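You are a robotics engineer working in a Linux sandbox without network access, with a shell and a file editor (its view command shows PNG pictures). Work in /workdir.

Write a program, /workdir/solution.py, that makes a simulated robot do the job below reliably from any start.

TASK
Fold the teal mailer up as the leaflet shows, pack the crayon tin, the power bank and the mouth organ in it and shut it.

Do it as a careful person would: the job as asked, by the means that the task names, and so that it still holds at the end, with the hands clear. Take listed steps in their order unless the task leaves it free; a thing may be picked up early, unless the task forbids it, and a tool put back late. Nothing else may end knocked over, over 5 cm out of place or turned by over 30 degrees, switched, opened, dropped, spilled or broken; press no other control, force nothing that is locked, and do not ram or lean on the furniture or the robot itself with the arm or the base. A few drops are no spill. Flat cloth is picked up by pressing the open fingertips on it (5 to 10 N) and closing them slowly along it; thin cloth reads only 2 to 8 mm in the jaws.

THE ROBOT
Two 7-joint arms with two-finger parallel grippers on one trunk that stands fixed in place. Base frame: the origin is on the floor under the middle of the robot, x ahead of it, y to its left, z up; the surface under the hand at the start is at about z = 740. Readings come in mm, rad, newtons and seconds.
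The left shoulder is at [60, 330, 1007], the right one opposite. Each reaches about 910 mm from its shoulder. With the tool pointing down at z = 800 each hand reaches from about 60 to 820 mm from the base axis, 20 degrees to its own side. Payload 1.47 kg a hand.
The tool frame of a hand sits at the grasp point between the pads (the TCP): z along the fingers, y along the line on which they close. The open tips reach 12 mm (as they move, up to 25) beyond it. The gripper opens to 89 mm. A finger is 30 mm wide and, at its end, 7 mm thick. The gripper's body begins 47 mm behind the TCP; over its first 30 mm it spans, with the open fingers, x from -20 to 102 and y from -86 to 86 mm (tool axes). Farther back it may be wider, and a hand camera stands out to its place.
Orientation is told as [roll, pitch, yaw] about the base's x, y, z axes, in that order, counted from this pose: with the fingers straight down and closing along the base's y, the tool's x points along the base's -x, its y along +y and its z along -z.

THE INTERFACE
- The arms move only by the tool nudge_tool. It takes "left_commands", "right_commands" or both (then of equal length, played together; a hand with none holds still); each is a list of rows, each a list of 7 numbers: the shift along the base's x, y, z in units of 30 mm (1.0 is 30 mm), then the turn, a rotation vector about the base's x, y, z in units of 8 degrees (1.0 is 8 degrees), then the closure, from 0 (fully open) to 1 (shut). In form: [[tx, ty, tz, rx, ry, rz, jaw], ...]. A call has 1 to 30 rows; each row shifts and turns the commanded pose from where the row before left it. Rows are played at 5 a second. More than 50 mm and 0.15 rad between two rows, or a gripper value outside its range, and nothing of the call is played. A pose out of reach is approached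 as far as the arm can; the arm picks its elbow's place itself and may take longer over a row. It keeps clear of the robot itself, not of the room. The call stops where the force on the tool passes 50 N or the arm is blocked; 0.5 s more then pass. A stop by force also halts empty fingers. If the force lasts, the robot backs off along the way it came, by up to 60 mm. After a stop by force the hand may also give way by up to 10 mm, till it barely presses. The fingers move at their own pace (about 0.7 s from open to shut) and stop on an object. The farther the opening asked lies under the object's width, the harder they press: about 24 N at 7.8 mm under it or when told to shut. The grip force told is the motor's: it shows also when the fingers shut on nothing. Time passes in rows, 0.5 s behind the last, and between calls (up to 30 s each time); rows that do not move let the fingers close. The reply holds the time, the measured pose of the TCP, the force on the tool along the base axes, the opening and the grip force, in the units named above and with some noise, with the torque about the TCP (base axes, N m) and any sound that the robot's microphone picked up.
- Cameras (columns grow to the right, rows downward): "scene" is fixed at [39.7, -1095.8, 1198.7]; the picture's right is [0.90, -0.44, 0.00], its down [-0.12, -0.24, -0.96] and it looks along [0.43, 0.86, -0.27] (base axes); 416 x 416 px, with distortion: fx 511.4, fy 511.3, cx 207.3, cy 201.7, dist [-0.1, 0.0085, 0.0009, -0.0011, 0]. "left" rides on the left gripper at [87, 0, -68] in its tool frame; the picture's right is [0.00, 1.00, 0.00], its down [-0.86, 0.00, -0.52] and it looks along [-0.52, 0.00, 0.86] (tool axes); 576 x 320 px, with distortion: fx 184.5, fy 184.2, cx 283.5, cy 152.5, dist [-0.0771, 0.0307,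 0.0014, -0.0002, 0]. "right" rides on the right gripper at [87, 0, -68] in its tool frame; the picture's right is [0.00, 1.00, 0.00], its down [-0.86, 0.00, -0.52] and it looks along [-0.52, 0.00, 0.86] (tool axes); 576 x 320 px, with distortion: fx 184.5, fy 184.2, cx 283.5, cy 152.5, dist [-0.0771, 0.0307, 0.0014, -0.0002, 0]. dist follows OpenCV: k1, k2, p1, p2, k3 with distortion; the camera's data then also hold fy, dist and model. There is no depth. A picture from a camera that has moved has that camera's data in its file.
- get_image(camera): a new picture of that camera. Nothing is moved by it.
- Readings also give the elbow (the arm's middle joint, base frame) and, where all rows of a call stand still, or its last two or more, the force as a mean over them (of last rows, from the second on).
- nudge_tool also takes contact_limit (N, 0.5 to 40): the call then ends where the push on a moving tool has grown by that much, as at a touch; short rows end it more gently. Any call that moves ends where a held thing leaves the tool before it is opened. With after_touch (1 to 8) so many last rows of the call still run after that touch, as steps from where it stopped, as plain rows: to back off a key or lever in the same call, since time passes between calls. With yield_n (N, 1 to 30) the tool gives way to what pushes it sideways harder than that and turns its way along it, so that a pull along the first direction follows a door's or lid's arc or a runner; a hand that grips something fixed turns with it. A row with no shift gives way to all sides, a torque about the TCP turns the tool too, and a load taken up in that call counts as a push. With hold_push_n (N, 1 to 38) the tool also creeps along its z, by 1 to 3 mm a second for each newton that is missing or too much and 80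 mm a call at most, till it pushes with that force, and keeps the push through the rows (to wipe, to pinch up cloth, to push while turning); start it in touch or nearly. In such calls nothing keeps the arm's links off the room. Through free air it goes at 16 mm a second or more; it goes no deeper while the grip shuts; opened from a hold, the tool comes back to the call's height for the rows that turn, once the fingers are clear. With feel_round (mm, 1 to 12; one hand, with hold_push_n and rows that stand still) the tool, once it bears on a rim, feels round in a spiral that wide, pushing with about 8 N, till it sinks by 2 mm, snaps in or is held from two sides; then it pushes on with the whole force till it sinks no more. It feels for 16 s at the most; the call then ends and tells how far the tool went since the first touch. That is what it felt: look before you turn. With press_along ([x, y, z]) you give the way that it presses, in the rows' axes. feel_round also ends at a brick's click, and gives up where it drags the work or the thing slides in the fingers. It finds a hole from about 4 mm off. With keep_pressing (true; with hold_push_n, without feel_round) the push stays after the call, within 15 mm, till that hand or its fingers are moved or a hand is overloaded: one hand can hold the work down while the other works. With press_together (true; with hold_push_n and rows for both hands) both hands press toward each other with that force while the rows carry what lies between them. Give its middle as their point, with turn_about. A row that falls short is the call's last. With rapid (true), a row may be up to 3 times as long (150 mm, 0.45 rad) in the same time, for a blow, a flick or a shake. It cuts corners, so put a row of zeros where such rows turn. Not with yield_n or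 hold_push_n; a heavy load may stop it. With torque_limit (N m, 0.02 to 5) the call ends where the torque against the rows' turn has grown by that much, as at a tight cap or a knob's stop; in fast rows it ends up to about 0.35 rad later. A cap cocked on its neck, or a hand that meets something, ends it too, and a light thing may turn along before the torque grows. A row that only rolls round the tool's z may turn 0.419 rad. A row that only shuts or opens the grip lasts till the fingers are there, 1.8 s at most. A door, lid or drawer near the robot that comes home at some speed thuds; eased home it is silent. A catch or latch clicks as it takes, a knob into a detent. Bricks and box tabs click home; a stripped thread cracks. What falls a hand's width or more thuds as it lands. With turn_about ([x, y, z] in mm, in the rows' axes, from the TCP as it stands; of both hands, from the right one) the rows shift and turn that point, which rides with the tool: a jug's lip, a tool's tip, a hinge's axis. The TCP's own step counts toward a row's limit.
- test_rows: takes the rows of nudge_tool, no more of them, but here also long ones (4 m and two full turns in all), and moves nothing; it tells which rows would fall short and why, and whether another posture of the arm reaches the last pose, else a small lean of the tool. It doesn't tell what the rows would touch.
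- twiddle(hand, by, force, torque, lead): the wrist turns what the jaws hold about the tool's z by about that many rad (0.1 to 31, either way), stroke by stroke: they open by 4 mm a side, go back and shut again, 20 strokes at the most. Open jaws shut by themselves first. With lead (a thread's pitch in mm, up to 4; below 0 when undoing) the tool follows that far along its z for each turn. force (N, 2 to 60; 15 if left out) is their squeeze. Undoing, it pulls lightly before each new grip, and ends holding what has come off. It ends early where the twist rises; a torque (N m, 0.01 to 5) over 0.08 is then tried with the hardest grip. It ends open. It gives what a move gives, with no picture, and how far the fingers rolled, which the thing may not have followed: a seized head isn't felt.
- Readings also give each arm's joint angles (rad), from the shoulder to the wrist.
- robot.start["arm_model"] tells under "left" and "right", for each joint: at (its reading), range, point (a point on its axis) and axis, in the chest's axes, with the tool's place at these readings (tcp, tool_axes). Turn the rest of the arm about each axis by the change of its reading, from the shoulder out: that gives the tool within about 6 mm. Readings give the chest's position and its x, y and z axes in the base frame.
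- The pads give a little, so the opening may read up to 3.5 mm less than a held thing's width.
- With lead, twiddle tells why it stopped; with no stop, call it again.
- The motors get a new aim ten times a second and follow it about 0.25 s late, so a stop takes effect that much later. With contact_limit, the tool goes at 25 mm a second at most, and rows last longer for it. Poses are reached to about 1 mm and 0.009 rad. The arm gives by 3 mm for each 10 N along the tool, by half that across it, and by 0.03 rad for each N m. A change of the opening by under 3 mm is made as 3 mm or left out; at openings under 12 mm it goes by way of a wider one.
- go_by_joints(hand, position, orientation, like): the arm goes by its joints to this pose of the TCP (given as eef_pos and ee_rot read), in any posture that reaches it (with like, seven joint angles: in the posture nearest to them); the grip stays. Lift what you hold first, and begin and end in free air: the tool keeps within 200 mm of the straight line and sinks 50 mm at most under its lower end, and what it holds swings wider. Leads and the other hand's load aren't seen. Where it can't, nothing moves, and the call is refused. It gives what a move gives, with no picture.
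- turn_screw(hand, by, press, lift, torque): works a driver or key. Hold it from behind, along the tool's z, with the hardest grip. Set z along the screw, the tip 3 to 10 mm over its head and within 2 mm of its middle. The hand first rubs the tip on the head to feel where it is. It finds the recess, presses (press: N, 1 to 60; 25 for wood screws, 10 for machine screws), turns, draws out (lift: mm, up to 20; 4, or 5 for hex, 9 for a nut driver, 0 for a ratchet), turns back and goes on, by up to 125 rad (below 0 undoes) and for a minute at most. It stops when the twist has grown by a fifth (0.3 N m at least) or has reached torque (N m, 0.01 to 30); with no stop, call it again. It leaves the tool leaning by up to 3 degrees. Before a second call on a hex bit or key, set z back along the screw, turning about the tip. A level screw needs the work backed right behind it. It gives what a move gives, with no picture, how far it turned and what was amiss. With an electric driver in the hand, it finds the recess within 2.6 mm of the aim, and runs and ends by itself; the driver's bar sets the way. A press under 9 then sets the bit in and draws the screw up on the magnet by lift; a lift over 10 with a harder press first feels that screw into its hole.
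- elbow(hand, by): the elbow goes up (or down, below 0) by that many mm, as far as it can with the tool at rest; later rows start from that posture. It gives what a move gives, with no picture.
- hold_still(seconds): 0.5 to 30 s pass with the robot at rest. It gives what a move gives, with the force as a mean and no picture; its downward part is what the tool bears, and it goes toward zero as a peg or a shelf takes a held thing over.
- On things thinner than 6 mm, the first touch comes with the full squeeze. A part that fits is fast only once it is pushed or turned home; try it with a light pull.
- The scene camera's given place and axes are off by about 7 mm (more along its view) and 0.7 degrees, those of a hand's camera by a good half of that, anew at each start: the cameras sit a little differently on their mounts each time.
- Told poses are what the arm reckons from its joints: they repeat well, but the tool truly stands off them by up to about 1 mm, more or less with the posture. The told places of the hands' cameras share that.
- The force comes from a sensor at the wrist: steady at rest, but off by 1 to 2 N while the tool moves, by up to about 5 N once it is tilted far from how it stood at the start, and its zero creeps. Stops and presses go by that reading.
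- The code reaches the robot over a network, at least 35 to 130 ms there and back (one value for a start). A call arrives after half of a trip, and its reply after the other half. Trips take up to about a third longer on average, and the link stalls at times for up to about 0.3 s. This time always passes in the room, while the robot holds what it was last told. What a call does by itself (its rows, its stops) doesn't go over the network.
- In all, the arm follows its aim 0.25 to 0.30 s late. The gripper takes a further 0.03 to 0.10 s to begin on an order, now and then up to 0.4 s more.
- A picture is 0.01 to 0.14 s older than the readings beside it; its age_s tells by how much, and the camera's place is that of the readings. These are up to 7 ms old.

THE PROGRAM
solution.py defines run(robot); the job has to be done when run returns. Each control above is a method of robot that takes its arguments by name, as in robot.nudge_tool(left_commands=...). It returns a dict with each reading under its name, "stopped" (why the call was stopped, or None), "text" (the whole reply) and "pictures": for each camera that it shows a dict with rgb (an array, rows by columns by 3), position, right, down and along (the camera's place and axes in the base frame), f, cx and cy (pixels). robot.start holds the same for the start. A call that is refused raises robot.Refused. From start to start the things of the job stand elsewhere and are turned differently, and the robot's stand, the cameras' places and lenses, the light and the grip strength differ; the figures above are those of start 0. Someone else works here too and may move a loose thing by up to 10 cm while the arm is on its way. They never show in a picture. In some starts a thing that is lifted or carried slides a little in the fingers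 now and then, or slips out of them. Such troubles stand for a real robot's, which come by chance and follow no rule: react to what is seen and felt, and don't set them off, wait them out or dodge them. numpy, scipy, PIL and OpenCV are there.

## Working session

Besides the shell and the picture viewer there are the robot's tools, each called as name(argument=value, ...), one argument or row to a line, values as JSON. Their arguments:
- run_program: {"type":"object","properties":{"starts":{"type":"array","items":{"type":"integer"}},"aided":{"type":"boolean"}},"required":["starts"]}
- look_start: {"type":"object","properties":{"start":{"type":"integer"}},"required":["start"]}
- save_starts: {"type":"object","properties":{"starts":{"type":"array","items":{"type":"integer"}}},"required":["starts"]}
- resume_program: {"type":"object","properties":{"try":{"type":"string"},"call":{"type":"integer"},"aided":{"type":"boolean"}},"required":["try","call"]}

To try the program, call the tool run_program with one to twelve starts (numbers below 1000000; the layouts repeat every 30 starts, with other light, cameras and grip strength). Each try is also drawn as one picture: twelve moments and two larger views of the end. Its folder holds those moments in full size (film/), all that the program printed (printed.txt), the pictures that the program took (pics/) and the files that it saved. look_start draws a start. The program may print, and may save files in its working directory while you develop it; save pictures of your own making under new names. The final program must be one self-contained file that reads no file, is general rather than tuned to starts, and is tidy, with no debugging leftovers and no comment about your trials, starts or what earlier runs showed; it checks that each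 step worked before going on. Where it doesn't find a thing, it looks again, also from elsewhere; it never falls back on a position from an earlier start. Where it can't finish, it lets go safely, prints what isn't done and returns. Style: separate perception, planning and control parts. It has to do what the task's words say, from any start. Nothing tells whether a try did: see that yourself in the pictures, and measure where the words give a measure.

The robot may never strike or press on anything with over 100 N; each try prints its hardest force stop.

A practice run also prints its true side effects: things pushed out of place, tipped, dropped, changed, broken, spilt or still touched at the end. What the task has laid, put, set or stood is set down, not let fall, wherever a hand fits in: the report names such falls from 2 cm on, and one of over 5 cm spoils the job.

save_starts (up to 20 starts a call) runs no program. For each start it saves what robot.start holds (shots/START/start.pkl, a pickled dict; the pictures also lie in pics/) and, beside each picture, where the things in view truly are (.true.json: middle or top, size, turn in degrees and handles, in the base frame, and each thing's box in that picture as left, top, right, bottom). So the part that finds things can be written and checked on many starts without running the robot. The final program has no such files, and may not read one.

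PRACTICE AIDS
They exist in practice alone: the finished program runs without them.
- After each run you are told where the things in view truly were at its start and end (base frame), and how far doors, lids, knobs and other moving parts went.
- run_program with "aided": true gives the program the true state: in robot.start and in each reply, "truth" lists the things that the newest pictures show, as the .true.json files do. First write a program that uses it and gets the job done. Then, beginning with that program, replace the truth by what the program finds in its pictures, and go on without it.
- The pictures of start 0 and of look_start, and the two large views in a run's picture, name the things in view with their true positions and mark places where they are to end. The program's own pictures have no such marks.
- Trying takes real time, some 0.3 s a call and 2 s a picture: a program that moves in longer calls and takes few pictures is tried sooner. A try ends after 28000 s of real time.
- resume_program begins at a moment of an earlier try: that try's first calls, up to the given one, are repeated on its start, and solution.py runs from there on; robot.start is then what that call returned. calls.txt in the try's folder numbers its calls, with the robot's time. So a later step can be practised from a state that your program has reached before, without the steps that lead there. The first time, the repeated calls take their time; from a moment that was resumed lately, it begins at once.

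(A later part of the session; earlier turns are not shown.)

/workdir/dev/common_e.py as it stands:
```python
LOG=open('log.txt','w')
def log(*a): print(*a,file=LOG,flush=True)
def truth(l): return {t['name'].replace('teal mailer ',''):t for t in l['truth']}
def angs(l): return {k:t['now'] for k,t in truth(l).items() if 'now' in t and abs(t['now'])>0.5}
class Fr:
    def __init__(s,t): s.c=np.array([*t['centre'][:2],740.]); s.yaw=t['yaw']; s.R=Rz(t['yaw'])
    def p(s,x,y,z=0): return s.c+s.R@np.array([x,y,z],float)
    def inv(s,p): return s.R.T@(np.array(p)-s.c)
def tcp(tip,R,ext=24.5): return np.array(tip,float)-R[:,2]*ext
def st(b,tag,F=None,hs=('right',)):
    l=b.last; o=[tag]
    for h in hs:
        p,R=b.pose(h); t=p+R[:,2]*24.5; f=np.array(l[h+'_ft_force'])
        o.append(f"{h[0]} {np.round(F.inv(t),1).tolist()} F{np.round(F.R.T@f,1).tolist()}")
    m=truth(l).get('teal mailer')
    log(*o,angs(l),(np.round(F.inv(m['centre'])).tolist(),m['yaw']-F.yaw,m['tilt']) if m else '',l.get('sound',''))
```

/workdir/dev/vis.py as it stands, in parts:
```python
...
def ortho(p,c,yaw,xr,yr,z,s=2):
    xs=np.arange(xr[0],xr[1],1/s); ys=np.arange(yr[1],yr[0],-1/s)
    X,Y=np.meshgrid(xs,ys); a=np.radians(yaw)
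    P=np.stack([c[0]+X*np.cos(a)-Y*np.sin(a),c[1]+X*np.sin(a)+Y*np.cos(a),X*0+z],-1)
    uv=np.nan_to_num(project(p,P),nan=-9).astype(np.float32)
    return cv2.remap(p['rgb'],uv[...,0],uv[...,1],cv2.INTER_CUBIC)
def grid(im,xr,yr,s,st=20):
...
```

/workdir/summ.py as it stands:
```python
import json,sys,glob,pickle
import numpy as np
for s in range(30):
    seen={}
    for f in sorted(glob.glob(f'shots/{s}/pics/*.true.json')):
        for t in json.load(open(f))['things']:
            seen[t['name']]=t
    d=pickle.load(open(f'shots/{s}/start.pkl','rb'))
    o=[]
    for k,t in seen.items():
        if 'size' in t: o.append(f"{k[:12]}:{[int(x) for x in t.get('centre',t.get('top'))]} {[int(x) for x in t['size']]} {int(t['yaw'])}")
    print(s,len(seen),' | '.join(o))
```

```bash
cd /workdir; python3 summ.py; cat shots/14/pics/*scene.true.json | head -c 5000
```

```text
0 16 teal mailer:[599, 22, 741] [186, 113, 3] -152 | crayon tin:[447, -236, 748] [88, 50, 16] 126 | teal mailer :[601, 18, 743] [142, 86] -152 | power bank:[559, -299, 748] [90, 45, 16] 149 | mouth organ:[431, 405, 749] [100, 27, 18] -43
1 16 teal mailer:[479, 129, 741] [186, 113, 3] -97 | crayon tin:[709, -127, 748] [88, 50, 16] 65 | teal mailer :[483, 129, 743] [142, 86] -97 | power bank:[460, -234, 748] [90, 45, 16] -20 | mouth organ:[650, 516, 749] [100, 27, 18] -149
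2 16 teal mailer:[640, -35, 741] [186, 113, 3] 111 | crayon tin:[538, -392, 748] [88, 50, 16] 100 | teal mailer :[636, -36, 743] [142, 86] 111 | power bank:[680, -411, 748] [90, 45, 16] 155 | mouth organ:[484, 223, 749] [100, 27, 18] -56
3 16 teal mailer:[634, 69, 741] [186, 113, 3] 13 | crayon tin:[682, -239, 748] [88, 50, 16] -38 | teal mailer :[633, 73, 743] [142, 86] 13 | power bank:[510, -274, 748] [90, 45, 16] 24 | mouth organ:[666, 435, 749] [100, 27, 18] -123
4 16 teal mailer:[621, 156, 741] [186, 113, 3] 131 | crayon tin:[519, -175, 748] [88, 50, 16] 90 | teal mailer :[618, 154, 743] [142, 86] 131 | power bank:[687, -139, 748] [90, 45, 16] -166 | mouth organ:[498, 389, 749] [100, 27, 18] 162
5 16 teal mailer:[550, -43, 741] [186, 113, 3] -135 | crayon tin:[573, -383, 748] [88, 50, 16] 143 | teal mailer :[553, -46, 743] [142, 86] -135 | power bank:[755, -415, 748] [90, 45, 16] -143 | mouth organ:[526, 326, 749] [100, 27, 18] -96
6 16 teal mailer:[588, -32, 741] [186, 113, 3] -126 | crayon tin:[549, -298, 748] [88, 50, 16] -174 | teal mailer :[592, -35, 743] [142, 86] -126 | power bank:[730, -323, 748] [90, 45, 16] -40 | mouth organ:[657, 334, 749] [100, 27, 18] 179
7 16 teal mailer:[488, 22, 741] [186, 113, 3] -105 | crayon tin:[477, -272, 748] [88, 50, 16] 69 | teal mailer :[492, 21, 743] [142, 86] -105 | power bank:[699, -169, 748] [90, 45, 16] 31 | mouth organ:[441, 339, 749] [100, 27, 18] 16
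8 16 teal mailer:[536, -16, 741] [186, 113, 3] -131 | crayon tin:[537, -350, 748] [88, 50, 16] 24 | teal mailer :[539, -18, 743] [142, 86] -131 | power bank:[727, -355, 748] [90, 45, 16] 1 | mouth organ:[554, 231, 749] [100, 27, 18] -11
9 16 teal mailer:[701, -32, 741] [186, 113, 3] 96 | crayon tin:[690, -369, 748] [88, 50, 16] 28 | teal mailer :[697, -32, 743] [142, 86] 96 | power bank:[544, -265, 748] [90, 45, 16] 19 | mouth organ:[611, 270, 749] [100, 27, 18] 118
10 16 teal mailer:[519, -25, 741] [186, 113, 3] 25 | crayon tin:[394, -383, 748] [88, 50, 16] -173 | teal mailer :[517, -21, 743] [142, 86] 25 | power bank:[371, -290, 748] [90, 45, 16] -32 | mouth organ:[649, 321, 749] [100, 27, 18] 53
11 16 teal mailer:[619, 21, 741] [186, 113, 3] 80 | crayon tin:[493, -262, 748] [88, 50, 16] -75 | teal mailer :[615, 22, 743] [142, 86] 80 | power bank:[754, -283, 748] [90, 45, 16] 89 | mouth organ:[525, 309, 749] [100, 27, 18] -25
12 16 teal mailer:[516, -5, 741] [186, 113, 3] -75 | crayon tin:[766, -210, 748] [88, 50, 16] -77 | teal mailer :[520, -4, 743] [142, 86] -75 | power bank:[523, -434, 748] [90, 45, 16] 74 | mouth organ:[598, 261, 749] [100, 27, 18] -108
13 16 teal mailer:[459, 22, 741] [186, 113, 3] -81 | crayon tin:[473, -393, 748] [88, 50, 16] -20 | teal mailer :[463, 23, 743] [142, 86] -81 | power bank:[652, -267, 748] [90, 45, 16] 139 | mouth organ:[427, 323, 749] [100, 27, 18] -115
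14 16 teal mailer:[439, 1, 741] [186, 113, 3] -110 | crayon tin:[649, -248, 748] [88, 50, 16] -6 | teal mailer :[443, 0, 743] [142, 86] -110 | power bank:[496, -311, 748] [90, 45, 16] 132 | mouth organ:[455, 364, 749] [100, 27, 18] 91
15 16 teal mailer:[560, -72, 741] [186, 113, 3] -106 | crayon tin:[608, -358, 748] [88, 50, 16] 140 | teal mailer :[563, -73, 743] [142, 86] -106 | power bank:[727, -434, 748] [90, 45, 16] -177 | mouth organ:[636, 232, 749] [100, 27, 18] -166
16 16 teal mailer:[460, 11, 741] [186, 113, 3] -77 | crayon tin:[631, -170, 748] [88, 50, 16] -167 | teal mailer :[464, 11, 743] [142, 86] -77 | power bank:[702, -378, 748] [90, 45, 16] 169 | mouth organ:[679, 264, 749] [100, 27, 18] 156
17 16 teal mailer:[538, 63, 741] [186, 113, 3] -108 | crayon tin:[577, -290, 748] [88, 50, 16] -106 | teal mailer :[542, 62, 743] [142, 86] -108 | power bank:[745, -145, 748] [90, 45, 16] 112 | mouth organ:[567, 403, 749] [100, 27, 18] 11
18 16 teal mailer:[522, 54, 741] [186, 113, 3] 51 | crayon tin:[403, -375, 748] [88, 50, 16] 23 | teal mailer :[519, 57, 743] [142, 86] 51 | power bank:[726, -67, 748] [90, 45, 16] -52 | mouth organ:[488, 400, 749] [100, 27, 18] 19
19 16 teal mailer:[430, -1, 741] [186, 113, 3] -116 | crayon tin:[458, -287, 748] [88, 50, 16] 120 | teal mailer :[434, -3, 743] [142, 86] -116 | power bank:[343, -317, 748] [90, 45, 16] 124 | mouth organ:[457, 365, 749] [100, 27, 18] -127
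20 16 teal mailer:[533, 94, 741] [186, 113, 3] -82 | crayon tin:[688, -192, 748] [88, 50, 16] 161 | teal mailer :[537, 94, 743] [142, 86] -82 | power bank:[609, -330, 748] [90, 45, 16] 28 | mouth organ:[494, 421, 749] [100, 27, 18] -55
21 16 teal mailer:[590, 89, 741] [186, 113, 3] 135 | crayon tin:[707, -203, 748] [88, 50, 16] -62 | teal mailer :[587, 86, 743] [142, 86] 135 | power bank:[566, -420, 748] [90, 45, 16] 113 | mouth organ:[654, 371, 749] [100, 27, 18] 129
22 16 teal mailer:[562, -19, 741] [186, 113, 3] -76 | crayon tin:[576, -363, 748] [88, 50, 16] -116 | teal mailer :[566, -18, 743] [142, 86] -76 | power bank:[728, -293, 748] [90, 45, 16] 149 | mouth organ:[713, 315, 749] [100, 27, 18] -168
23 16 teal mailer:[498, -10, 741] [186, 113, 3] -4 | crayon tin:[390, -357, 748] [88, 50, 16] 164 | teal mailer :[498, -6, 743] [142, 86] -4 | power bank:[739, -293, 748] [90, 45, 16] 126 | mouth organ:[436, 319, 749] [100, 27, 18] 158
24 16 teal mailer:[583, 202, 741] [186, 113, 3] -169 | crayon tin:[655, -151, 748] [88, 50, 16] 100 | teal mailer :[584, 198, 743] [142, 86] -169 | power bank:[474, -118, 748] [90, 45, 16] -47 | mouth organ:[573, 419, 749] [100, 27, 18] -88
25 16 teal mailer:[516, -37, 741] [186, 113, 3] -97 | crayon tin:[599, -361, 748] [88, 50, 16] 49 | teal mailer :[519, -38, 743] [142, 86] -97 | power bank:[464, -464, 748] [90, 45, 16] -175 | mouth organ:[406, 204, 749] [100, 27, 18] 115
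26 16 teal mailer:[556, -14, 741] [186, 113, 3] -101 | crayon tin:[425, -314, 748] [88, 50, 16] -145 | teal mailer :[560, -14, 743] [142, 86] -101 | power bank:[687, -254, 748] [90, 45, 16] -42 | mouth organ:[708, 304, 749] [100, 27, 18] 52
27 16 teal mailer:[585, 169, 741] [186, 113, 3] 110 | crayon tin:[468, -192, 748] [88, 50, 16] 111 | teal mailer :[581, 167, 743] [142, 86] 110 | power bank:[678, -239, 748] [90, 45, 16] -152 | mouth organ:[517, 419, 749] [100, 27, 18] 17
28 16 teal mailer:[555, -18, 741] [186, 113, 3] -107 | crayon tin:[496, -401, 748] [88, 50, 16] -107 | teal mailer :[559, -19, 743] [142, 86] -107 | power bank:[715, -314, 748] [90, 45, 16] -71 | mouth organ:[483, 302, 749] [100, 27, 18] 119
29 16 teal mailer:[581, -155, 741] [186, 113, 3] 149 | crayon tin:[408, -481, 748] [88, 50, 16] -127 | teal mailer :[579, -158, 743] [142, 86] 149 | power bank:[687, -375, 748] [90, 45, 16] 54 | mouth organ:[439, 176, 749] [100, 27, 18] -179
{"time_s": 0.0, "things": [{"name": "teal mailer", "centre": [439.0, 1.0, 741.0], "size": [186.0, 113.0, 3.0], "yaw": -110.0, "tilt": 0, "foot_top_z": [740.0, 743.0], "box": [137, 203, 199, 245]}, {"name": "crayon tin", "centre": [649.0, -248.0, 748.0], "size": [88.0, 50.0, 16.0], "yaw": -6.0, "tilt": 0, "foot_top_z": [740.0, 756.0], "box": [261, 259, 309, 282]}, {"name": "teal mailer inside", "top": [443.0, 0.0, 743.0], "size": [142.0, 86.0], "yaw": -110.0}, {"name": "power bank", "centre": [496.0, -311.0, 748.0], "size": [90.0, 45.0, 16.0], "yaw": 132.0, "tilt": 0, "foot_top_z": [740.0, 756.0], "box": [191, 283, 245, 320]}, {"name": "mouth organ", "centre": [455.0, 364.0, 749.0], "size": [100.0, 27.0, 18.0], "yaw": 91.0, "tilt": 0, "foot_top_z": [740.0, 758.0], "box": [160, 159, 171, 173]}, {"name": "teal mailer left outer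 wall", "centre": [483.0, 119.0, 741.0], "moves": "turns", "axis": [0.94, -0.35, 0.0], "pivot": [471.0, 88.0, 741.0], "now": -0.0, "shut_open": [90.0, 0.0], "box": [159, 193, 204, 206]}, {"name": "teal mailer left front ear", "centre": [397.0, 139.0, 741.0], "handles": [[407.0, 156.0, 741.0]], "moves": "turns", "axis": [0.94, -0.35, 0.0], "pivot": [386.0, 116.0, 741.0], "now": -0.0, "shut_open": [90.0, 0.0], "box": [137, 194, 163, 203]}, {"name": "teal mailer left wall top", "centre": [495.0, 153.0, 741.0], "moves": "turns", "axis": [0.94, -0.35, 0.0], "pivot": [494.0, 149.0, 741.0], "now": 0.0, "shut_open": [90.0, 0.0], "box": [167, 192, 203, 195]}, {"name": "teal mailer left inner wall", "centre": [507.0, 186.0, 741.0], "handles": [[516.0, 209.0, 741.0]], "moves": "turns", "axis": [0.94, -0.35, 0.0], "pivot": [496.0, 156.0, 741.0], "now": 0.0, "shut_open": [90.0, 0.0], "box": [167, 183, 206, 195]}, {"name": "teal mailer left back ear", "centre": [561.0, 79.0, 741.0], "handles": [[564.0, 98.0, 741.0]], "moves": "turns", "axis": [0.94, -0.35, 0.0], "pivot": [554.0, 54.0, 741.0], "now": 0.0, "shut_open": [90.0, 0.0], "box": [200, 198, 222, 209]}, {"name": "teal mailer front wall", "centre": [356.0, 32.0, 741.0], "moves": "turns", "axis": [0.35, 0.94, 0.0], "pivot": [386.0, 21.0, 741.0], "now": 0.0, "shut_open": [90.0, 0.0], "box": [110, 201, 158, 238]}, {"name": "teal mailer back wall", "centre": [523.0, -30.0, 741.0], "moves": "turns", "axis": [-0.35, -0.94, 0.0], "pivot": [492.0, -19.0, 741.0], "now": -0.0, "shut_open": [90.0, 0.0], "box": [184, 207, 223, 246]}, {"name": "teal mailer left lid wing", "centre": [641.0, 39.0, 741.0], "handles": [[660.0, 58.0, 741.0]], "moves": "turns", "axis": [0.94, -0.35, 0.0], "pivot": [631.0, 17.0, 741.0], "now": 0.0, "shut_open": [90.0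, 0.0], "box": [223, 202, 261, 213]}, {"name": "teal mailer right wall top", "centre": [383.0, -151.0, 741.0], "moves": "turns", "axis": [-0.94, 0.35, 0.0], "pivot": [384.0, -148.0, 741.0], "now": 0.0, "shut_open": [90.0, 0.0], "box": [126, 255, 175, 261]}, {"name": "teal mailer right inner wall", "centre": [371.0, -184.0, 741.0], "handles": [[362.0, -207.0, 741.0]], "moves": "turns", "axis": [-0.94, 0.35, 0.0], "pivot": [382.0, -154.0, 741.0], "now": 0.0, "shut_open": [90.0, 0.0], "box": [116, 257, 174, 282]}, {"name": "teal mailer right back ear", "centre": [481.0, -137.0, 741.0], "handles": [[471.0, -154.0, 741.0]], "moves": "turns", "axis": [-0.94, 0.35, 0.0], "pivot": [492.0, -114.0, 741.0], "now": 0.0, "shut_open": [90.0, 0.0], "box": [180, 243, 211, 259]}]}
```

```bash
cd /workdir; ls start0/pics shots/14/pics runs/013_start12 runs/013_start12/pics runs/013_start12/film; cat dev/e6.py; cat runs/013_start12/log.txt | tail -30
```

```text
runs/013_start12:
calls.txt
film
film.png
log.txt
pics
printed.txt
solution.py

runs/013_start12/film:
00_0s.png
01_12s.png
02_24s.png
03_36s.png
04_56s.png
05_71s.png
06_79s.png
07_101s.png
08_118s.png
09_132s.png
10_158s.png
11_162s.png

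runs/013_start12/pics:
044_scene.json
044_scene.png
076_scene.json
076_scene.png
077_left.json
077_left.png

shots/14/pics:
000_left.json
000_left.png
000_left.true.json
000_right.json
000_right.png
000_right.true.json
000_scene.json
000_scene.png
000_scene.true.json

start0/pics:
000_left.json
000_left.png
000_right.json
000_right.png
000_scene.json
000_scene.png
def run(robot):
    b=Bot(robot); b.pic('scene'); b.last=robot.hold_still(seconds=0.5); F=Fr(truth(b.last)['teal mailer']); log(F.c,F.yaw)
    B=Rz(F.yaw+90); RL=B@Rx(-25)@R0; RR=B@Ry(-35)@R0
    p,R=b.pose('left')
    b.go(left=[(p+[0,0,20],R),(tcp(F.p(-70,35,30),RL),RL,1.0),(tcp(F.p(-70,35,12),RL),RL)])
    b.last=robot.nudge_tool(left_commands=[[0]*6+[1]]*6,hold_push_n=20,keep_pressing=True,press_along=[0,0,-1]); st(b,'lpress',F,('left',))
    X=50
    def corner(y,z,R): return F.p(X,y,z)-R@np.array([-15.7,0,24.5])
    def arc(a,r=52):
        R=B@Ry(-np.interp(a,[60,150],[35,0]))@R0
        a=np.radians(a); return (corner(-56.5-r*np.cos(a)-1.5*np.sin(a),1.5+r*np.sin(a)-1.5*np.cos(a),R),R)
    def go(*aa,tag=''):
        b.go(right=[arc(a) for a in aa]+[(None,None)]*2,step=12); st(b,f'{tag}{aa[-1]}',F)
    go(45,60,75,90,105,120,128)
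    for i in range(3):
        b.last=robot.hold_still(seconds=10); st(b,'hold',F)
    go(105,90,75,60,45,tag='release')
    for k in range(2):
        go(60,75,90,105,120,135,150)
        go(105,90,75,60,45,tag='release')
    go(60,75,90,105,120,135,150)
    for a in (160,170,175,180,184): go(a)
    go(165,150,135,120,105,90,75,60,tag='release')
    go(75,90,105,120,135,150,165,180,188)
    b.last=robot.hold_still(seconds=10); st(b,'hold',F)
    go(165,150,135,120,105,90,75,60,tag='release')
    b.pic('scene'); b.pic('left')
[436.  -9. 740.] -81.0
lpress l [-73.0, 30.2, 2.9] F[-5.2, -6.1, 20.5] {'front wall': 64.8} ([0.0, 0.0, 1.0], 0.0, 0) 
128 r [50.3, -41.3, 41.3] F[1.3, -2.2, 1.8] {'front wall': 123.7} ([1.0, 3.0, 1.0], 1.0, 0) 
hold r [50.1, -41.3, 41.2] F[1.0, -1.9, 1.7] {'front wall': 123.6} ([1.0, 3.0, 1.0], 1.0, 0) 
hold r [50.1, -41.3, 41.3] F[0.8, -1.5, 1.7] {'front wall': 123.5} ([1.0, 3.0, 1.0], 1.0, 0) 
hold r [50.1, -41.3, 41.3] F[0.9, -1.5, 1.9] {'front wall': 123.4} ([1.0, 3.0, 1.0], 1.0, 0) 
release45 r [50.3, -107.2, 27.4] F[0.2, -0.0, 0.0] {'front wall': 71.4} ([1.0, 3.0, 1.0], 1.0, 0) 
150 r [49.5, -28.1, 32.1] F[1.2, -4.7, 7.7] {'front wall': 141.5, 'left front ear': -13.1, 'right front ear': -13.1} ([2.0, 5.0, 1.0], 2.0, 0) 
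release45 r [50.6, -107.1, 25.2] F[0.2, 0.1, 0.2] {'front wall': 76.6, 'right front ear': -0.7, 'left front ear': -0.7} ([2.0, 5.0, 1.0], 2.0, 0) 
150 r [49.3, -28.4, 31.4] F[1.7, -4.7, 8.1] {'front wall': 141.7, 'left front ear': -13.5, 'right front ear': -13.5} ([2.0, 5.0, 1.0], 2.0, 0) 
release45 r [51.2, -106.0, 26.0] F[0.1, -0.1, 0.1] {'front wall': 79.0, 'right front ear': -0.8, 'left front ear': -0.8} ([2.0, 5.0, 1.0], 2.0, 0) 
150 r [49.1, -29.2, 30.9] F[1.5, -4.6, 7.9] {'front wall': 140.7, 'left front ear': -11.5, 'right front ear': -11.5} ([2.0, 6.0, 1.0], 2.0, 0) 
160 r [48.7, -23.7, 24.8] F[1.3, -8.7, 17.0] {'front wall': 149.7, 'right front ear': -35.8, 'left front ear': -35.8} ([2.0, 7.0, 1.0], 2.0, 0) 
170 r [48.5, -19.3, 16.3] F[1.7, -10.4, 26.6] {'right front ear': -78.9, 'front wall': 161.6, 'left front ear': -78.9} ([2.0, 7.0, 1.0], 2.0, 0) 
175 r [48.3, -19.2, 15.5] F[4.0, -16.3, 44.6] {'right front ear': -78.8, 'front wall': 162.3, 'left front ear': -78.8} ([2.0, 7.0, 1.0], 2.0, 0) 
STOP stopped in row 2 (right hand): the force on the tool passed its limit 
180 r [48.0, -17.9, 18.1] F[1.9, -4.1, 9.4] {'front wall': 159.4, 'right front ear': -73.2, 'left front ear': -73.2} ([2.0, 8.0, 1.0], 3.0, 0) 
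184 r [48.2, -17.0, 15.4] F[6.9, -16.4, 46.7] {'right front ear': -78.8, 'front wall': 162.3, 'left front ear': -78.8} ([2.0, 9.0, 1.0], 3.0, 0) 
release60 r [52.2, -99.9, 17.2] F[-0.0, -0.3, 0.1] {'front wall': 94.3, 'right front ear': -42.7, 'left front ear': -42.7} ([2.0, 9.0, 1.0], 3.0, 0) 
STOP stopped in row 19 (right hand): the force on the tool passed its limit
188 r [49.0, -19.6, 17.1] F[-1.1, -1.9, 5.0] {'front wall': 157.5, 'right front ear': -71.3, 'left front ear': -71.3} ([2.0, 13.0, 1.0], 4.0, 0) 
hold r [49.3, -20.4, 19.1] F[-1.4, -1.3, 4.6] {'front wall': 154.6, 'right front ear': -61.9, 'left front ear': -61.9} ([2.0, 13.0, 1.0], 4.0, 0) 
release60 r [50.9, -97.5, 34.6] F[-0.1, -0.4, 0.0] {'front wall': 94.6, 'right front ear': -43.0, 'left front ear': -43.0} ([3.0, 18.0, 1.0], 5.0, 0) 
```

look_start(
  start=14,
)

```text
clock: 0.0
left_eef_pos: [445.2, 127.3, 992.7]
left_ee_rot: [0.0, 0.0, 0.0]
left_ft_force: [0.0, 0.0, -0.1]
left_moment: [0.0, -0.01, 0.0]
left_opening: 88.8
left_finger_force: 0.0
left_joint angles: [0.705, -0.134, -0.209, 2.11, -0.03, 1.162, -2.632]
left_elbow: [75.9, 331.0, 1304.1]
right_eef_pos: [427.1, -178.7, 1070.2]
right_ee_rot: [0.0, -0.002, 0.0]
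right_ft_force: [0.0, 0.1, -0.1]
right_moment: [-0.02, 0.01, 0.0]
right_opening: 88.8
right_finger_force: 0.1
right_joint angles: [1.452, -0.468, -0.843, 2.019, -0.347, 1.454, -2.433]
right_elbow: [87.1, -434.9, 1284.2]
chest position: [0.1, -0.1, 1006.8]
chest axes: [[1.0, 0.0, 0.0], [0.0, 1.0, 0.0], [0.0, 0.0, 1.0]]
pictures: runs/014_start14/pics/000_scene.png, runs/014_start14/pics/000_right.png, runs/014_start14/pics/000_left.png
```

```bash
cd /workdir; python3 -c "
from PIL import Image
a=Image.open('runs/014_start14/pics/000_scene.png').convert('RGB');b=Image.open('runs/014_start14/pics/000_left.png').convert('RGB');c=Image.open('runs/014_start14/pics/000_right.png').convert('RGB')
print(a.size,b.size)
W=Image.new('RGB',(1500,840));W.paste(a.resize((832,832)),(0,0));W.paste(b.resize((666,370)),(834,0));W.paste(c.resize((666,370)),(834,400));W.save('z.png')"
```

```text
(416, 416) (576, 320)
```

View /workdir/z.png

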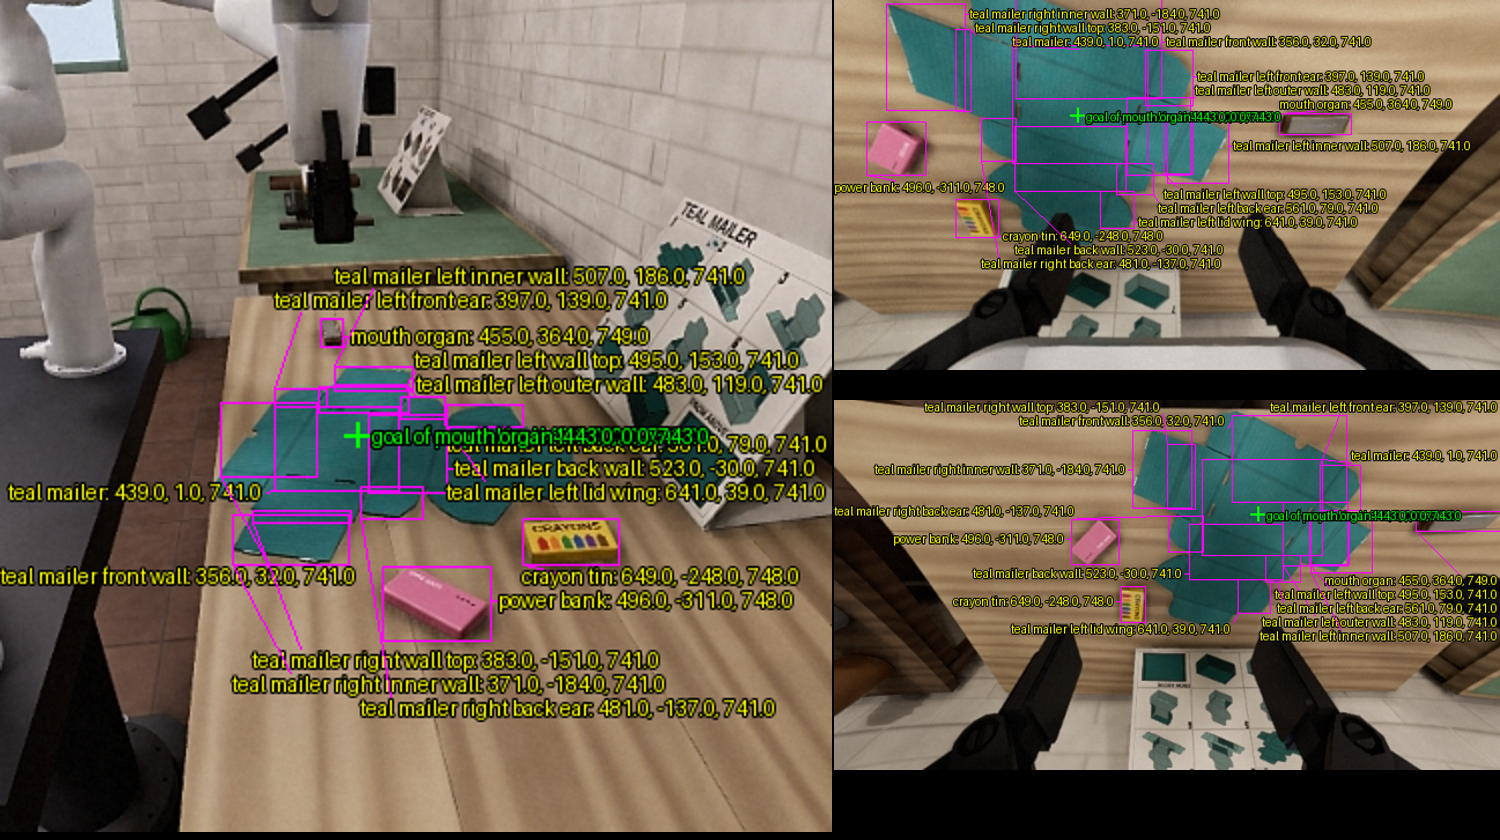

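```bash
cd /workdir; python3 -c "
import pickle,numpy as np
s=pickle.load(open('shots/14/start.pkl','rb'))
print(s.keys())
for h in('left','right'):
    m=s['arm_model'][h]
    for k,v in m.items():
        if k=='joints':
            for j in v: print(j)
        else: print(k,v)
for k in s:
    if 'allow' in k: print(k,s[k])
print(s['text'][:1500])
"; tail -5 runs/013_start12/calls.txt | cut -c1-300
```

```text
dict_keys(['stopped', 'text', 'clock', 'left_eef_pos', 'left_ee_rot', 'left_ft_force', 'left_moment', 'left_opening', 'left_finger_force', 'left_joint angles', 'left_elbow', 'right_eef_pos', 'right_ee_rot', 'right_ft_force', 'right_moment', 'right_opening', 'right_finger_force', 'right_joint angles', 'right_elbow', 'chest position', 'chest axes', 'pictures', 'arm_model'])
at [0.70441, -0.13352, -0.20892, 2.10958, -0.03002, 1.16204, -2.63231]
range [[-3.05433, 3.05433], [-2.02458, 2.05949], [-3.05433, 3.05433], [-0.05236, 3.15905], [-3.05433, 3.05433], [-1.65806, 3.10669], [-3.05433, 3.05433]]
point [[60.0, 330.0, 0.0], [60.0, 330.0, 0.0], [30.3, 355.3, 290.4], [76.1, 330.6, 297.2], [378.6, 164.4, 232.4], [378.6, 164.4, 232.4], [445.0, 127.3, 135.5]]
axis [[0.0, 0.0, -1.0], [0.6475, 0.762, 0.0], [0.1014, -0.0862, -0.9911], [0.4768, 0.8786, -0.0276], [-0.8015, 0.4474, 0.3968], [0.4874, 0.8732, 0.0], [-0.0006, 0.0004, 1.0]]
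slides [False, False, False, False, False, False, False]
tcp [445.1, 127.3, -14.3]
tool_axes [[-1.0, -0.0002, -0.0006], [-0.0002, 1.0, -0.0004], [0.0006, -0.0004, -1.0]]
at [1.45281, -0.46792, -0.84352, 2.01882, -0.3475, 1.45334, -2.43299]
range [[-3.05433, 3.05433], [-2.02458, 2.05949], [-3.05433, 3.05433], [-0.05236, 3.15905], [-3.05433, 3.05433], [-1.65806, 3.10669], [-3.05433, 3.05433]]
point [[60.0, -330.0, 0.0], [60.0, -330.0, 0.0], [44.5, -461.2, 261.5], [87.1, -434.9, 277.3], [369.0, -228.1, 309.8], [369.0, -228.1, 309.8], [426.9, -178.8, 212.8]]
axis [[0.0, 0.0, 1.0], [-0.9931, 0.1176, 0.0], [-0.053, -0.4479, 0.8925], [-0.5817, 0.7403, 0.3369], [0.7545, 0.6459, -0.1164], [-0.6504, 0.7596, -0.0013], [0.0014, -0.0006, -1.0]]
slides [False, False, False, False, False, False, False]
tcp [427.1, -178.8, 63.0]
tool_axes [[-1.0, 0.0005, -0.0014], [0.0005, 1.0, -0.0006], [0.0014, -0.0006, -1.0]]
clock: 0.0
left_eef_pos: [445.2, 127.3, 992.7]
left_ee_rot: [0.0, 0.0, 0.0]
left_ft_force: [0.0, 0.0, -0.1]
left_moment: [0.0, -0.01, 0.0]
left_opening: 88.8
left_finger_force: 0.0
left_joint angles: [0.705, -0.134, -0.209, 2.11, -0.03, 1.162, -2.632]
left_elbow: [75.9, 331.0, 1304.1]
right_eef_pos: [427.1, -178.7, 1070.2]
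right_ee_rot: [0.0, -0.002, 0.0]
right_ft_force: [0.0, 0.1, -0.1]
right_moment: [-0.02, 0.01, 0.0]
right_opening: 88.8
right_finger_force: 0.1
right_joint angles: [1.452, -0.468, -0.843, 2.019, -0.347, 1.454, -2.433]
right_elbow: [87.1, -434.9, 1284.2]
chest position: [0.1, -0.1, 1006.8]
chest axes: [[1.0, 0.0, 0.0], [0.0, 1.0, 0.0], [0.0, 0.0, 1.0]]
53 147.1 s nudge_tool
54 157.7 s hold_still
55 161.7 s nudge_tool
56 161.7 s get_image
57 161.8 s get_image
```

```bash
cd /workdir
mkdir -p dev/old; mv dev/e*.py dev/lib0.py dev/common_e.py dev/old/
cat > dev/a_geometry.py <<'E'
"""Fold the teal mailer, pack it and shut it.

Lengths are in mm and angles in degrees. The mailer's frame has its origin on the table under the middle
of the mailer's floor, X to the mailer's right, Y toward its lid and Z up.
"""
from collections import namedtuple

import cv2
import numpy as np
from scipy.optimize import least_squares
from scipy.spatial.transform import Rotation

# ======================================================================================== geometry

HANDS = ("left", "right")
SIDE = {"left": -1, "right": 1}
OTHER = {"left": "right", "right": "left"}
TOOL_DOWN = np.diag([-1.0, 1.0, -1.0])
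FULL_OPENING = 88.7
FINGER_HALF_WIDTH = 15.7

Pose = namedtuple("Pose", "p R opening")


class Unfinished(Exception):
    """A step of the job could not be done."""


def sin(angle):
    return np.sin(np.radians(angle))


def cos(angle):
    return np.cos(np.radians(angle))


def wrap(angle, period=360.0):
    return (angle + period / 2) % period - period / 2


def turn(axis, angle):
    """Rotation matrix about the axis 'x', 'y' or 'z'."""
    return Rotation.from_euler(axis, angle, degrees=True).as_matrix()


def tip_length(opening):
    """How far the fingertips reach beyond the TCP."""
    return np.sqrt(55.0 ** 2 - (opening / 2 - 9.0) ** 2) - 29.8


class Frame:
    """A level frame: an origin and a turn about the vertical."""

    def __init__(self, x, y, z, yaw):
        self.origin = np.array([x, y, z], float)
        self.yaw = float(yaw)
        self.R = turn("z", yaw)

    def to_base(self, points):
        return np.asarray(points, float) @ self.R.T + self.origin

    def to_local(self, points):
        return (np.asarray(points, float) - self.origin) @ self.R

    def hand(self, hand, point, spin=0.0, out=0.0, front=0.0, opening=0.0, at=(0.0, 0.0, 0.0), side=None):
        """The pose that brings the spot `at` of the fingertips (tool axes) to `point`.

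        All is given as for the right hand and mirrored for the left. With no angles the fingers point down
        and close along X, the camera toward the front; `spin` turns the camera inward, `out` then leans
        the hand to its own side and `front` to the front.
        """
        s = side or SIDE[hand]
        R = self.R @ turn("x", front) @ turn("y", s * out) @ turn("z", 90 - s * spin) @ TOOL_DOWN
        spot = np.array([at[0], s * at[1], at[2] + tip_length(opening)])
        return Pose(self.to_base([s * point[0], point[1], point[2]]) - R @ spot, R, opening)


def split_attitude(hand, R):
    """An attitude as its lean (a rotation vector) and its turn about the vertical, within the wrist's range."""
    axis = np.cross([0.0, 0.0, -1.0], R[:, 2])
    size = np.linalg.norm(axis)
    lean = axis / size * np.arctan2(size, -R[2, 2]) if size > 1e-9 else np.zeros(3)
    level = Rotation.from_rotvec(-lean).as_matrix() @ R @ TOOL_DOWN
    middle = -SIDE[hand] * 130.0
    return lean, middle + wrap(np.degrees(np.arctan2(level[1, 0], level[0, 0])) - middle)


def join_attitude(lean, twist):
    return Rotation.from_rotvec(lean).as_matrix() @ turn("z", twist) @ TOOL_DOWN


def raised(pose, by):
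    return pose._replace(p=pose.p + [0.0, 0.0, by])

E
cat > dev/b_control.py <<'E'

# ========================================================================================= control

class Arms:
    """Moves the two hands along lists of poses."""

    ROW_SHIFT, ROW_TURN, ROWS_PER_CALL, ROWS_PER_SECOND = 30.0, 8.0, 30, 5.0

    def __init__(self, robot):
        self.robot = robot
        self.reading = robot.start
        self.asked = {hand: min(robot.start[hand + "_opening"], FULL_OPENING) for hand in HANDS}

    def pose(self, hand):
        R = Rotation.from_euler("xyz", self.reading[hand + "_ee_rot"]).as_matrix() @ TOOL_DOWN
        return Pose(np.array(self.reading[hand + "_eef_pos"], float), R, self.asked[hand])

    def tip(self, hand):
        pose = self.pose(hand)
        return pose.p + pose.R[:, 2] * tip_length(self.opening(hand))

    def force(self, hand):
        return np.array(self.reading[hand + "_ft_force"], float)

    def opening(self, hand):
        return self.reading[hand + "_opening"]

    def _row(self, shift, twist, opening):
        jaw = np.clip(1 - opening / FULL_OPENING, 0, 1)
        return [float(v) for v in (*(shift / self.ROW_SHIFT), *(np.degrees(twist) / self.ROW_TURN), jaw)]

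    def _rows(self, ways, speed):
        """Rows for all hands, which pass their n-th poses together. None in a way is a short halt."""
        here = {hand: self.pose(hand) for hand in ways}
        rows = {hand: [] for hand in ways}
        for i in range(max(len(way) for way in ways.values())):
            goals = {hand: way[i] if i < len(way) and way[i] else here[hand] for hand, way in ways.items()}
            legs, count = {}, 1.0
            for hand, goal in goals.items():
                lean0, twist0 = split_attitude(hand, here[hand].R)
                lean1, twist1 = split_attitude(hand, goal.R)
                legs[hand] = lean0, twist0, lean1 - lean0, twist1 - twist0
                angle = np.hypot(np.degrees(np.linalg.norm(lean1 - lean0)), twist1 - twist0)
                length = np.linalg.norm(goal.p - here[hand].p)
                count = max(count, length * self.ROWS_PER_SECOND / speed, angle / 7.5)
            count = int(np.ceil(count - 1e-6))
            for hand, goal in goals.items():
                lean, twist, more_lean, more_twist = legs[hand]
                last = here[hand].R
                for k in range(1, count + 1):
                    R = join_attitude(lean + more_lean * k / count, twist + more_twist * k / count)
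                    step = Rotation.from_matrix(R @ last.T).as_rotvec()
                    rows[hand].append(self._row((goal.p - here[hand].p) / count, step, goal.opening))
                    last = R
            here = goals
        for hand in ways:
            self.asked[hand] = here[hand].opening
        return rows

    def move(self, ways, speed=200.0, **options):
        """Plays the ways ({hand: poses}); tells whether they were played to their end."""
        rows = self._rows(ways, speed)
        for i in range(0, len(next(iter(rows.values()))), self.ROWS_PER_CALL):
            commands = {hand + "_commands": r[i:i + self.ROWS_PER_CALL] for hand, r in rows.items()}
            self.reading = self.robot.nudge_tool(**commands, **options)
            if self.reading["stopped"]:
                return False
        return True

    def set_opening(self, hand, opening):
        self.move({hand: [self.pose(hand)._replace(opening=opening)]})

    def hold_down(self, hand, force):
        """Presses straight down and keeps pressing until this hand moves again."""
        rows = [self._row(np.zeros(3), np.zeros(3), self.asked[hand])] * 5
        self.reading = self.robot.nudge_tool(**{hand + "_commands": rows}, hold_push_n=force,
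                                             keep_pressing=True, press_along=[0, 0, -1])

    def wait(self, seconds):
        self.reading = self.robot.hold_still(seconds=seconds)

    def picture(self, camera):
        self.reading = self.robot.get_image(camera=camera)
        return self.reading["pictures"][camera]

E
cat > dev/dbg.py <<'E'

import pickle
LOG=open('log.txt','w')
def log(*a): print(*a,file=LOG,flush=True)
SHORT={'left':'L','right':'R','front':'f','back':'b','wall':'W','ear':'E','outer':'o','inner':'i','top':'t','lid':'Lid','wing':'Wg','tuck':'Tk','flap':''}
def truth(a): return {t['name'].replace('teal mailer ',''):t for t in a.reading.get('truth',[])}
def angs(a): return ' '.join(''.join(SHORT.get(w,w) for w in k.split())+'=%.0f'%t['now'] for k,t in sorted(truth(a).items()) if 'now' in t and abs(t['now'])>0.7)
def true_frame(a):
    t=truth(a)['teal mailer']; return Frame(t['centre'][0],t['centre'][1],740,t['yaw'])
def st(a,tag,F,hs=HANDS,j=False):
    o=['%.0fs'%a.reading['clock'],tag]
    for h in hs:
        o.append(f"{h[0]}{np.round(F.to_local(a.tip(h)),1).tolist()} F{np.round(F.R.T@a.force(h),1).tolist()} o{a.opening(h):.0f}".replace(', ',','))
        if j: o.append('J'+str(np.round(np.degrees(a.reading[h+'_joint angles'])).astype(int).tolist()).replace(' ',''))
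    m=truth(a).get('teal mailer')
    if m: o.append('M%s y%.0f t%.0f'%(str(np.round(F.to_local(m['centre'])).astype(int).tolist()).replace(' ',''),wrap(m['yaw']-F.yaw),m['tilt']))
    o.append(angs(a))
    if a.reading['stopped']: o.append('STOP '+a.reading['stopped'][:70])
    for k in a.reading:
        if 'sound' in k or 'heard' in k: o.append('SOUND '+str(a.reading[k]))
    log(*o)
def snap(a,cam,name=None):
    p=a.picture(cam)
    if name: pickle.dump((p,a.reading.get('truth')),open(name+'.pkl','wb'))
    return p

E
cat > mk <<'E'
#!/bin/bash
# mk exp.py : library + debug helpers + experiment
cd /workdir; cat dev/[a-f]_*.py dev/dbg.py "$@" > solution.py && python3 -m py_compile solution.py
E
chmod +x mk
cat > dev/x1.py <<'E'
def drag(a,F,G,pl,pr,depth,speed):
    n=max(1,int(abs(wrap(G.yaw-F.yaw))/8)+1)
    Fs=[Frame(*(F.origin+(G.origin-F.origin)*k/n),F.yaw+wrap(G.yaw-F.yaw)*k/n) for k in range(n+1)]
    def at(h,f,z):
        q=f.to_base([*(pl if h=='left' else pr),z]); return Frame(q[0],q[1],q[2],-90).hand(h,(0,0,0),spin=30)
    a.move({h:[at(h,F,40),at(h,F,10)] for h in HANDS})
    a.move({h:[at(h,F,3-depth),None] for h in HANDS},speed=30); st(a,'press',F)
    a.move({h:[at(h,f,3-depth) for f in Fs[1:]] for h in HANDS},speed=speed); st(a,'dragged',G,j=True)
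    a.move({h:[at(h,G,40)] for h in HANDS}); st(a,'up',G,())
def run(robot):
    a=Arms(robot); F=true_frame(a); log(F.origin,F.yaw)
    G=Frame(368,0,740,-90)
    drag(a,F,G,(-130,10),(130,10),2,60)
    for depth,speed,x in ((2,150,450),(4,60,368),(1,60,450),(2,25,368)):
        F=true_frame(a); G=Frame(x,0,740,-90); log(depth,speed)
        drag(a,F,G,(-130,10),(130,10),depth,speed)
    log(a.reading['text'][-600:])
E
./mk dev/x1.py
```

```text
(no output)
```

run_program(
  starts=[14],
  aided=true,
)

```text
start 14: the program ran to its end; ended at 30 s after 20 calls; force stops 1, the hardest at 50 N; side effects: none; picture: runs/015_start14/film.png
truly, at the start (base frame, mm): teal mailer middle [439.0, 1.0, 741.0], turned -110.0 degrees; crayon tin middle [649.0, -248.0, 748.0], turned -6.0 degrees; teal mailer inside top [443.0, 0.0, 743.0], turned -110.0 degrees; power bank middle [496.0, -311.0, 748.0], turned 132.0 degrees; mouth organ middle [455.0, 364.0, 749.0], turned 91.0 degrees; teal mailer left outer wall middle [483.0, 119.0, 741.0], turned to -0.0 degrees (shut 90.0, open 0.0); teal mailer left front ear middle [397.0, 139.0, 741.0], turned to -0.0 degrees (shut 90.0, open 0.0); teal mailer left wall top middle [495.0, 153.0, 741.0], turned to 0.0 degrees (shut 90.0, open 0.0); teal mailer left inner wall middle [507.0, 186.0, 741.0], turned to 0.0 degrees (shut 90.0, open 0.0); teal mailer left back ear middle [561.0, 79.0, 741.0], turned to 0.0 degrees (shut 90.0, open 0.0); teal mailer front wall middle [356.0, 32.0, 741.0], turned to 0.0 degrees (shut 90.0, open 0.0); teal mailer back wall middle [523.0, -30.0, 741.0], turned to -0.0 degrees (shut 90.0, open 0.0); teal mailer left lid wing middle [641.0, 39.0, 741.0], turned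 to 0.0 degrees (shut 90.0, open 0.0); teal mailer right wall top middle [383.0, -151.0, 741.0], turned to 0.0 degrees (shut 90.0, open 0.0); teal mailer right inner wall middle [371.0, -184.0, 741.0], turned to 0.0 degrees (shut 90.0, open 0.0); teal mailer right back ear middle [481.0, -137.0, 741.0], turned to 0.0 degrees (shut 90.0, open 0.0)
truly, at the end (base frame, mm): teal mailer middle [379.0, 2.0, 742.0], turned -92.0 degrees; crayon tin middle [649.0, -248.0, 748.0], turned -6.0 degrees; teal mailer inside top [383.0, 1.0, 743.0], turned -92.0 degrees; power bank middle [496.0, -311.0, 748.0], turned 132.0 degrees; mouth organ middle [455.0, 364.0, 749.0], turned 91.0 degrees; teal mailer right outer wall middle [375.0, -124.0, 741.0], turned to -0.0 degrees (shut 90.0, open 0.0); teal mailer left outer wall middle [383.0, 127.0, 741.0], turned to -0.0 degrees (shut 90.0, open 0.0); teal mailer right wall top middle [374.0, -160.0, 742.0], turned to 0.3 degrees (shut 90.0, open 0.0); teal mailer left wall top middle [385.0, 163.0, 742.0], turned to 0.2 degrees (shut 90.0, open 0.0); teal mailer right inner wall middle [373.0, -195.0, 742.0], turned to 0.0 degrees (shut 90.0, open 0.0); teal mailer left inner wall middle [386.0, 199.0, 742.0], turned to 0.0 degrees (shut 90.0, open 0.0); teal mailer left front ear middle [295.0, 119.0, 742.0], turned to 0.0 degrees (shut 90.0, open 0.0); teal mailer right front ear middle [288.0, -110.0, 742.0], turned to 0.0 degrees (shut 90.0, open 0.0); teal mailer right back ear middle [463.0, -116.0, 742.0], turned to 0.0 degrees (shut 90.0, open 0.0); teal mailer left back ear middle [471.0, 114.0, 742.0], turned to 0.0 degrees (shut 90.0, open 0.0); teal mailer front wall middle [291.0, 5.0, 742.0], turned to 0.0 degrees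 (shut 90.0, open 0.0)
truly, parts that move: teal mailer left outer wall turns from 90 (shut) to 0 (open) degrees: -0 at the start, -0 to -0 on the way, -0 at the end; teal mailer left front ear turns from 90 (shut) to 0 (open) degrees: -0 at the start, -0 to -0 on the way, 0 at the end; teal mailer left wall top turns from 90 (shut) to 0 (open) degrees: 0 at the start, 0 to 0.2 on the way, 0.2 at the end; teal mailer left inner wall turns from 90 (shut) to 0 (open) degrees: 0 at the start, 0 to 0 on the way, 0 at the end; teal mailer left back ear turns from 90 (shut) to 0 (open) degrees: 0 at the start, 0 to 0 on the way, 0 at the end; teal mailer front wall turns from 90 (shut) to 0 (open) degrees: 0 at the start, 0 to 0 on the way, 0 at the end; teal mailer back wall turns from 90 (shut) to 0 (open) degrees: -0 at the start, -0 to -0 on the way, -0 at the end; teal mailer left lid wing turns from 90 (shut) to 0 (open) degrees: 0 at the start, 0 to 0 on the way, 0 at the end
```

```bash
cd /workdir; ./lg | cut -c1-330
```

```text
[439.   1. 740.] -110.0
3s press l[-130.6,10.3,2.6] F[-1.4,-1.7,4.8] o0 r[130.0,10.3,2.9] F[1.3,-0.3,4.3] o0 M[0,0,1] y0 t0 
6s dragged l[-129.5,10.9,3.0] F[-1.2,2.9,7.5] o0 J[41,7,-9,149,2,25,-119] r[128.5,13.8,3.0] F[0.7,3.6,8.1] o0 J[84,11,-49,148,20,26,-133] M[-3,34,1] y-13 t0 
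7s up M[-3,32,2] y-13 t0 
2 150
10s press l[-130.1,11.0,2.7] F[-0.8,-0.2,4.6] o0 r[131.1,10.5,2.7] F[1.6,-2.3,7.3] o0 M[0,0,1] y0 t0 
11s dragged l[-129.4,7.8,2.8] F[-0.1,0.2,1.2] o0 J[40,17,-13,134,7,30,-128] r[130.0,4.3,2.9] F[1.2,-0.7,2.7] o0 J[75,24,-46,133,31,34,-146] M[-2,-23,2] y-9 t0  STOP stopped in row 4 (right hand): the force on the tool passed its limit 
12s up M[-2,-23,2] y-9 t0 
4 60
15s press l[-130.1,11.1,2.7] F[-0.9,-1.8,8.4] o0 r[130.1,10.3,2.8] F[3.1,-4.0,12.9] o0 M[0,0,1] y0 t0 
17s dragged l[-129.1,16.4,2.6] F[-1.3,5.6,12.7] o0 J[43,7,-11,149,4,23,-121] r[127.8,17.8,2.5] F[2.4,6.8,17.5] o0 J[87,12,-52,147,23,26,-135] M[-3,20,1] y-5 t0 
18s up M[-3,18,2] y-5 t0 
1 60
20s press l[-129.8,10.8,2.9] F[-0.2,-0.3,3.2] o0 r[130.2,10.5,3.0] F[0.5,-0.9,3.4] o0 M[0,0,1] y0 t0 
22s dragged l[-129.8,9.6,2.9] F[-0.5,-2.1,5.4] o0 J[40,17,-13,134,7,30,-129] r[130.1,9.1,2.9] F[0.4,-2.5,6.5] o0 J[75,25,-47,132,33,35,-147] M[-3,-22,2] y-5 t0 
23s up M[-3,-22,2] y-5 t0 
2 25
25s press l[-130.4,10.1,2.9] F[0.9,-2.0,4.8] o0 r[129.7,10.7,3.0] F[1.0,0.3,4.5] o0 M[0,1,1] y0 t0 
29s dragged l[-130.7,13.5,2.6] F[-1.0,3.3,6.4] o0 J[44,7,-12,148,3,25,-120] r[129.6,13.5,2.9] F[1.4,3.4,9.1] o0 J[91,13,-56,147,24,27,-136] M[-2,12,1] y-2 t0 
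30s up M[-2,11,2] y-2 t0 
t_elbow: [104.1, 301.8, 1300.1]
right_eef_pos: [372.8, -130.4, 800.7]
right_ee_rot: [-0.004, 0.002, -0.525]
right_ft_force: [0.0, 0.1, -0.2]
right_moment: [-0.01, 0.01, 0.0]
right_opening: 0.0
right_finger_force: 19.0
right_joint angles: [1.772, -0.007, -1.204, 2.597, -0.012, 0.552, -2.04]
right_elbow: [105.1, -304.0, 1300.0]
left joints allow a turn about the tool's z of: [0.873, -5.061]
right joints allow a turn about the tool's z of: [5.934, -1.745]
chest position: [0.1, -0.1, 1006.8]
chest axes: [[1.0, 0.0, 0.0], [0.0, 1.0, -0.0001], [0.0, 0.0001, 1.0]]
stops so far: 1, the hardest at 50 N
```

```bash
cd /workdir
python3 - <<'E'
import sys,pickle,json,numpy as np,cv2
sys.path.insert(0,'dev')
from vis import *
s=pickle.load(open('shots/12/start.pkl','rb'))
ims=[]
for cam in('left','right'):
    p=s['pictures'][cam]
    im=ortho(p,(516,-5),-75,(-250,250),(-140,310),743,1.6)
    ims.append(grid(im,(-250,250),(-140,310),1.6))
cv2.imwrite('z.png',np.hstack(ims)[...,::-1])
E
```

```text
(no output)
```

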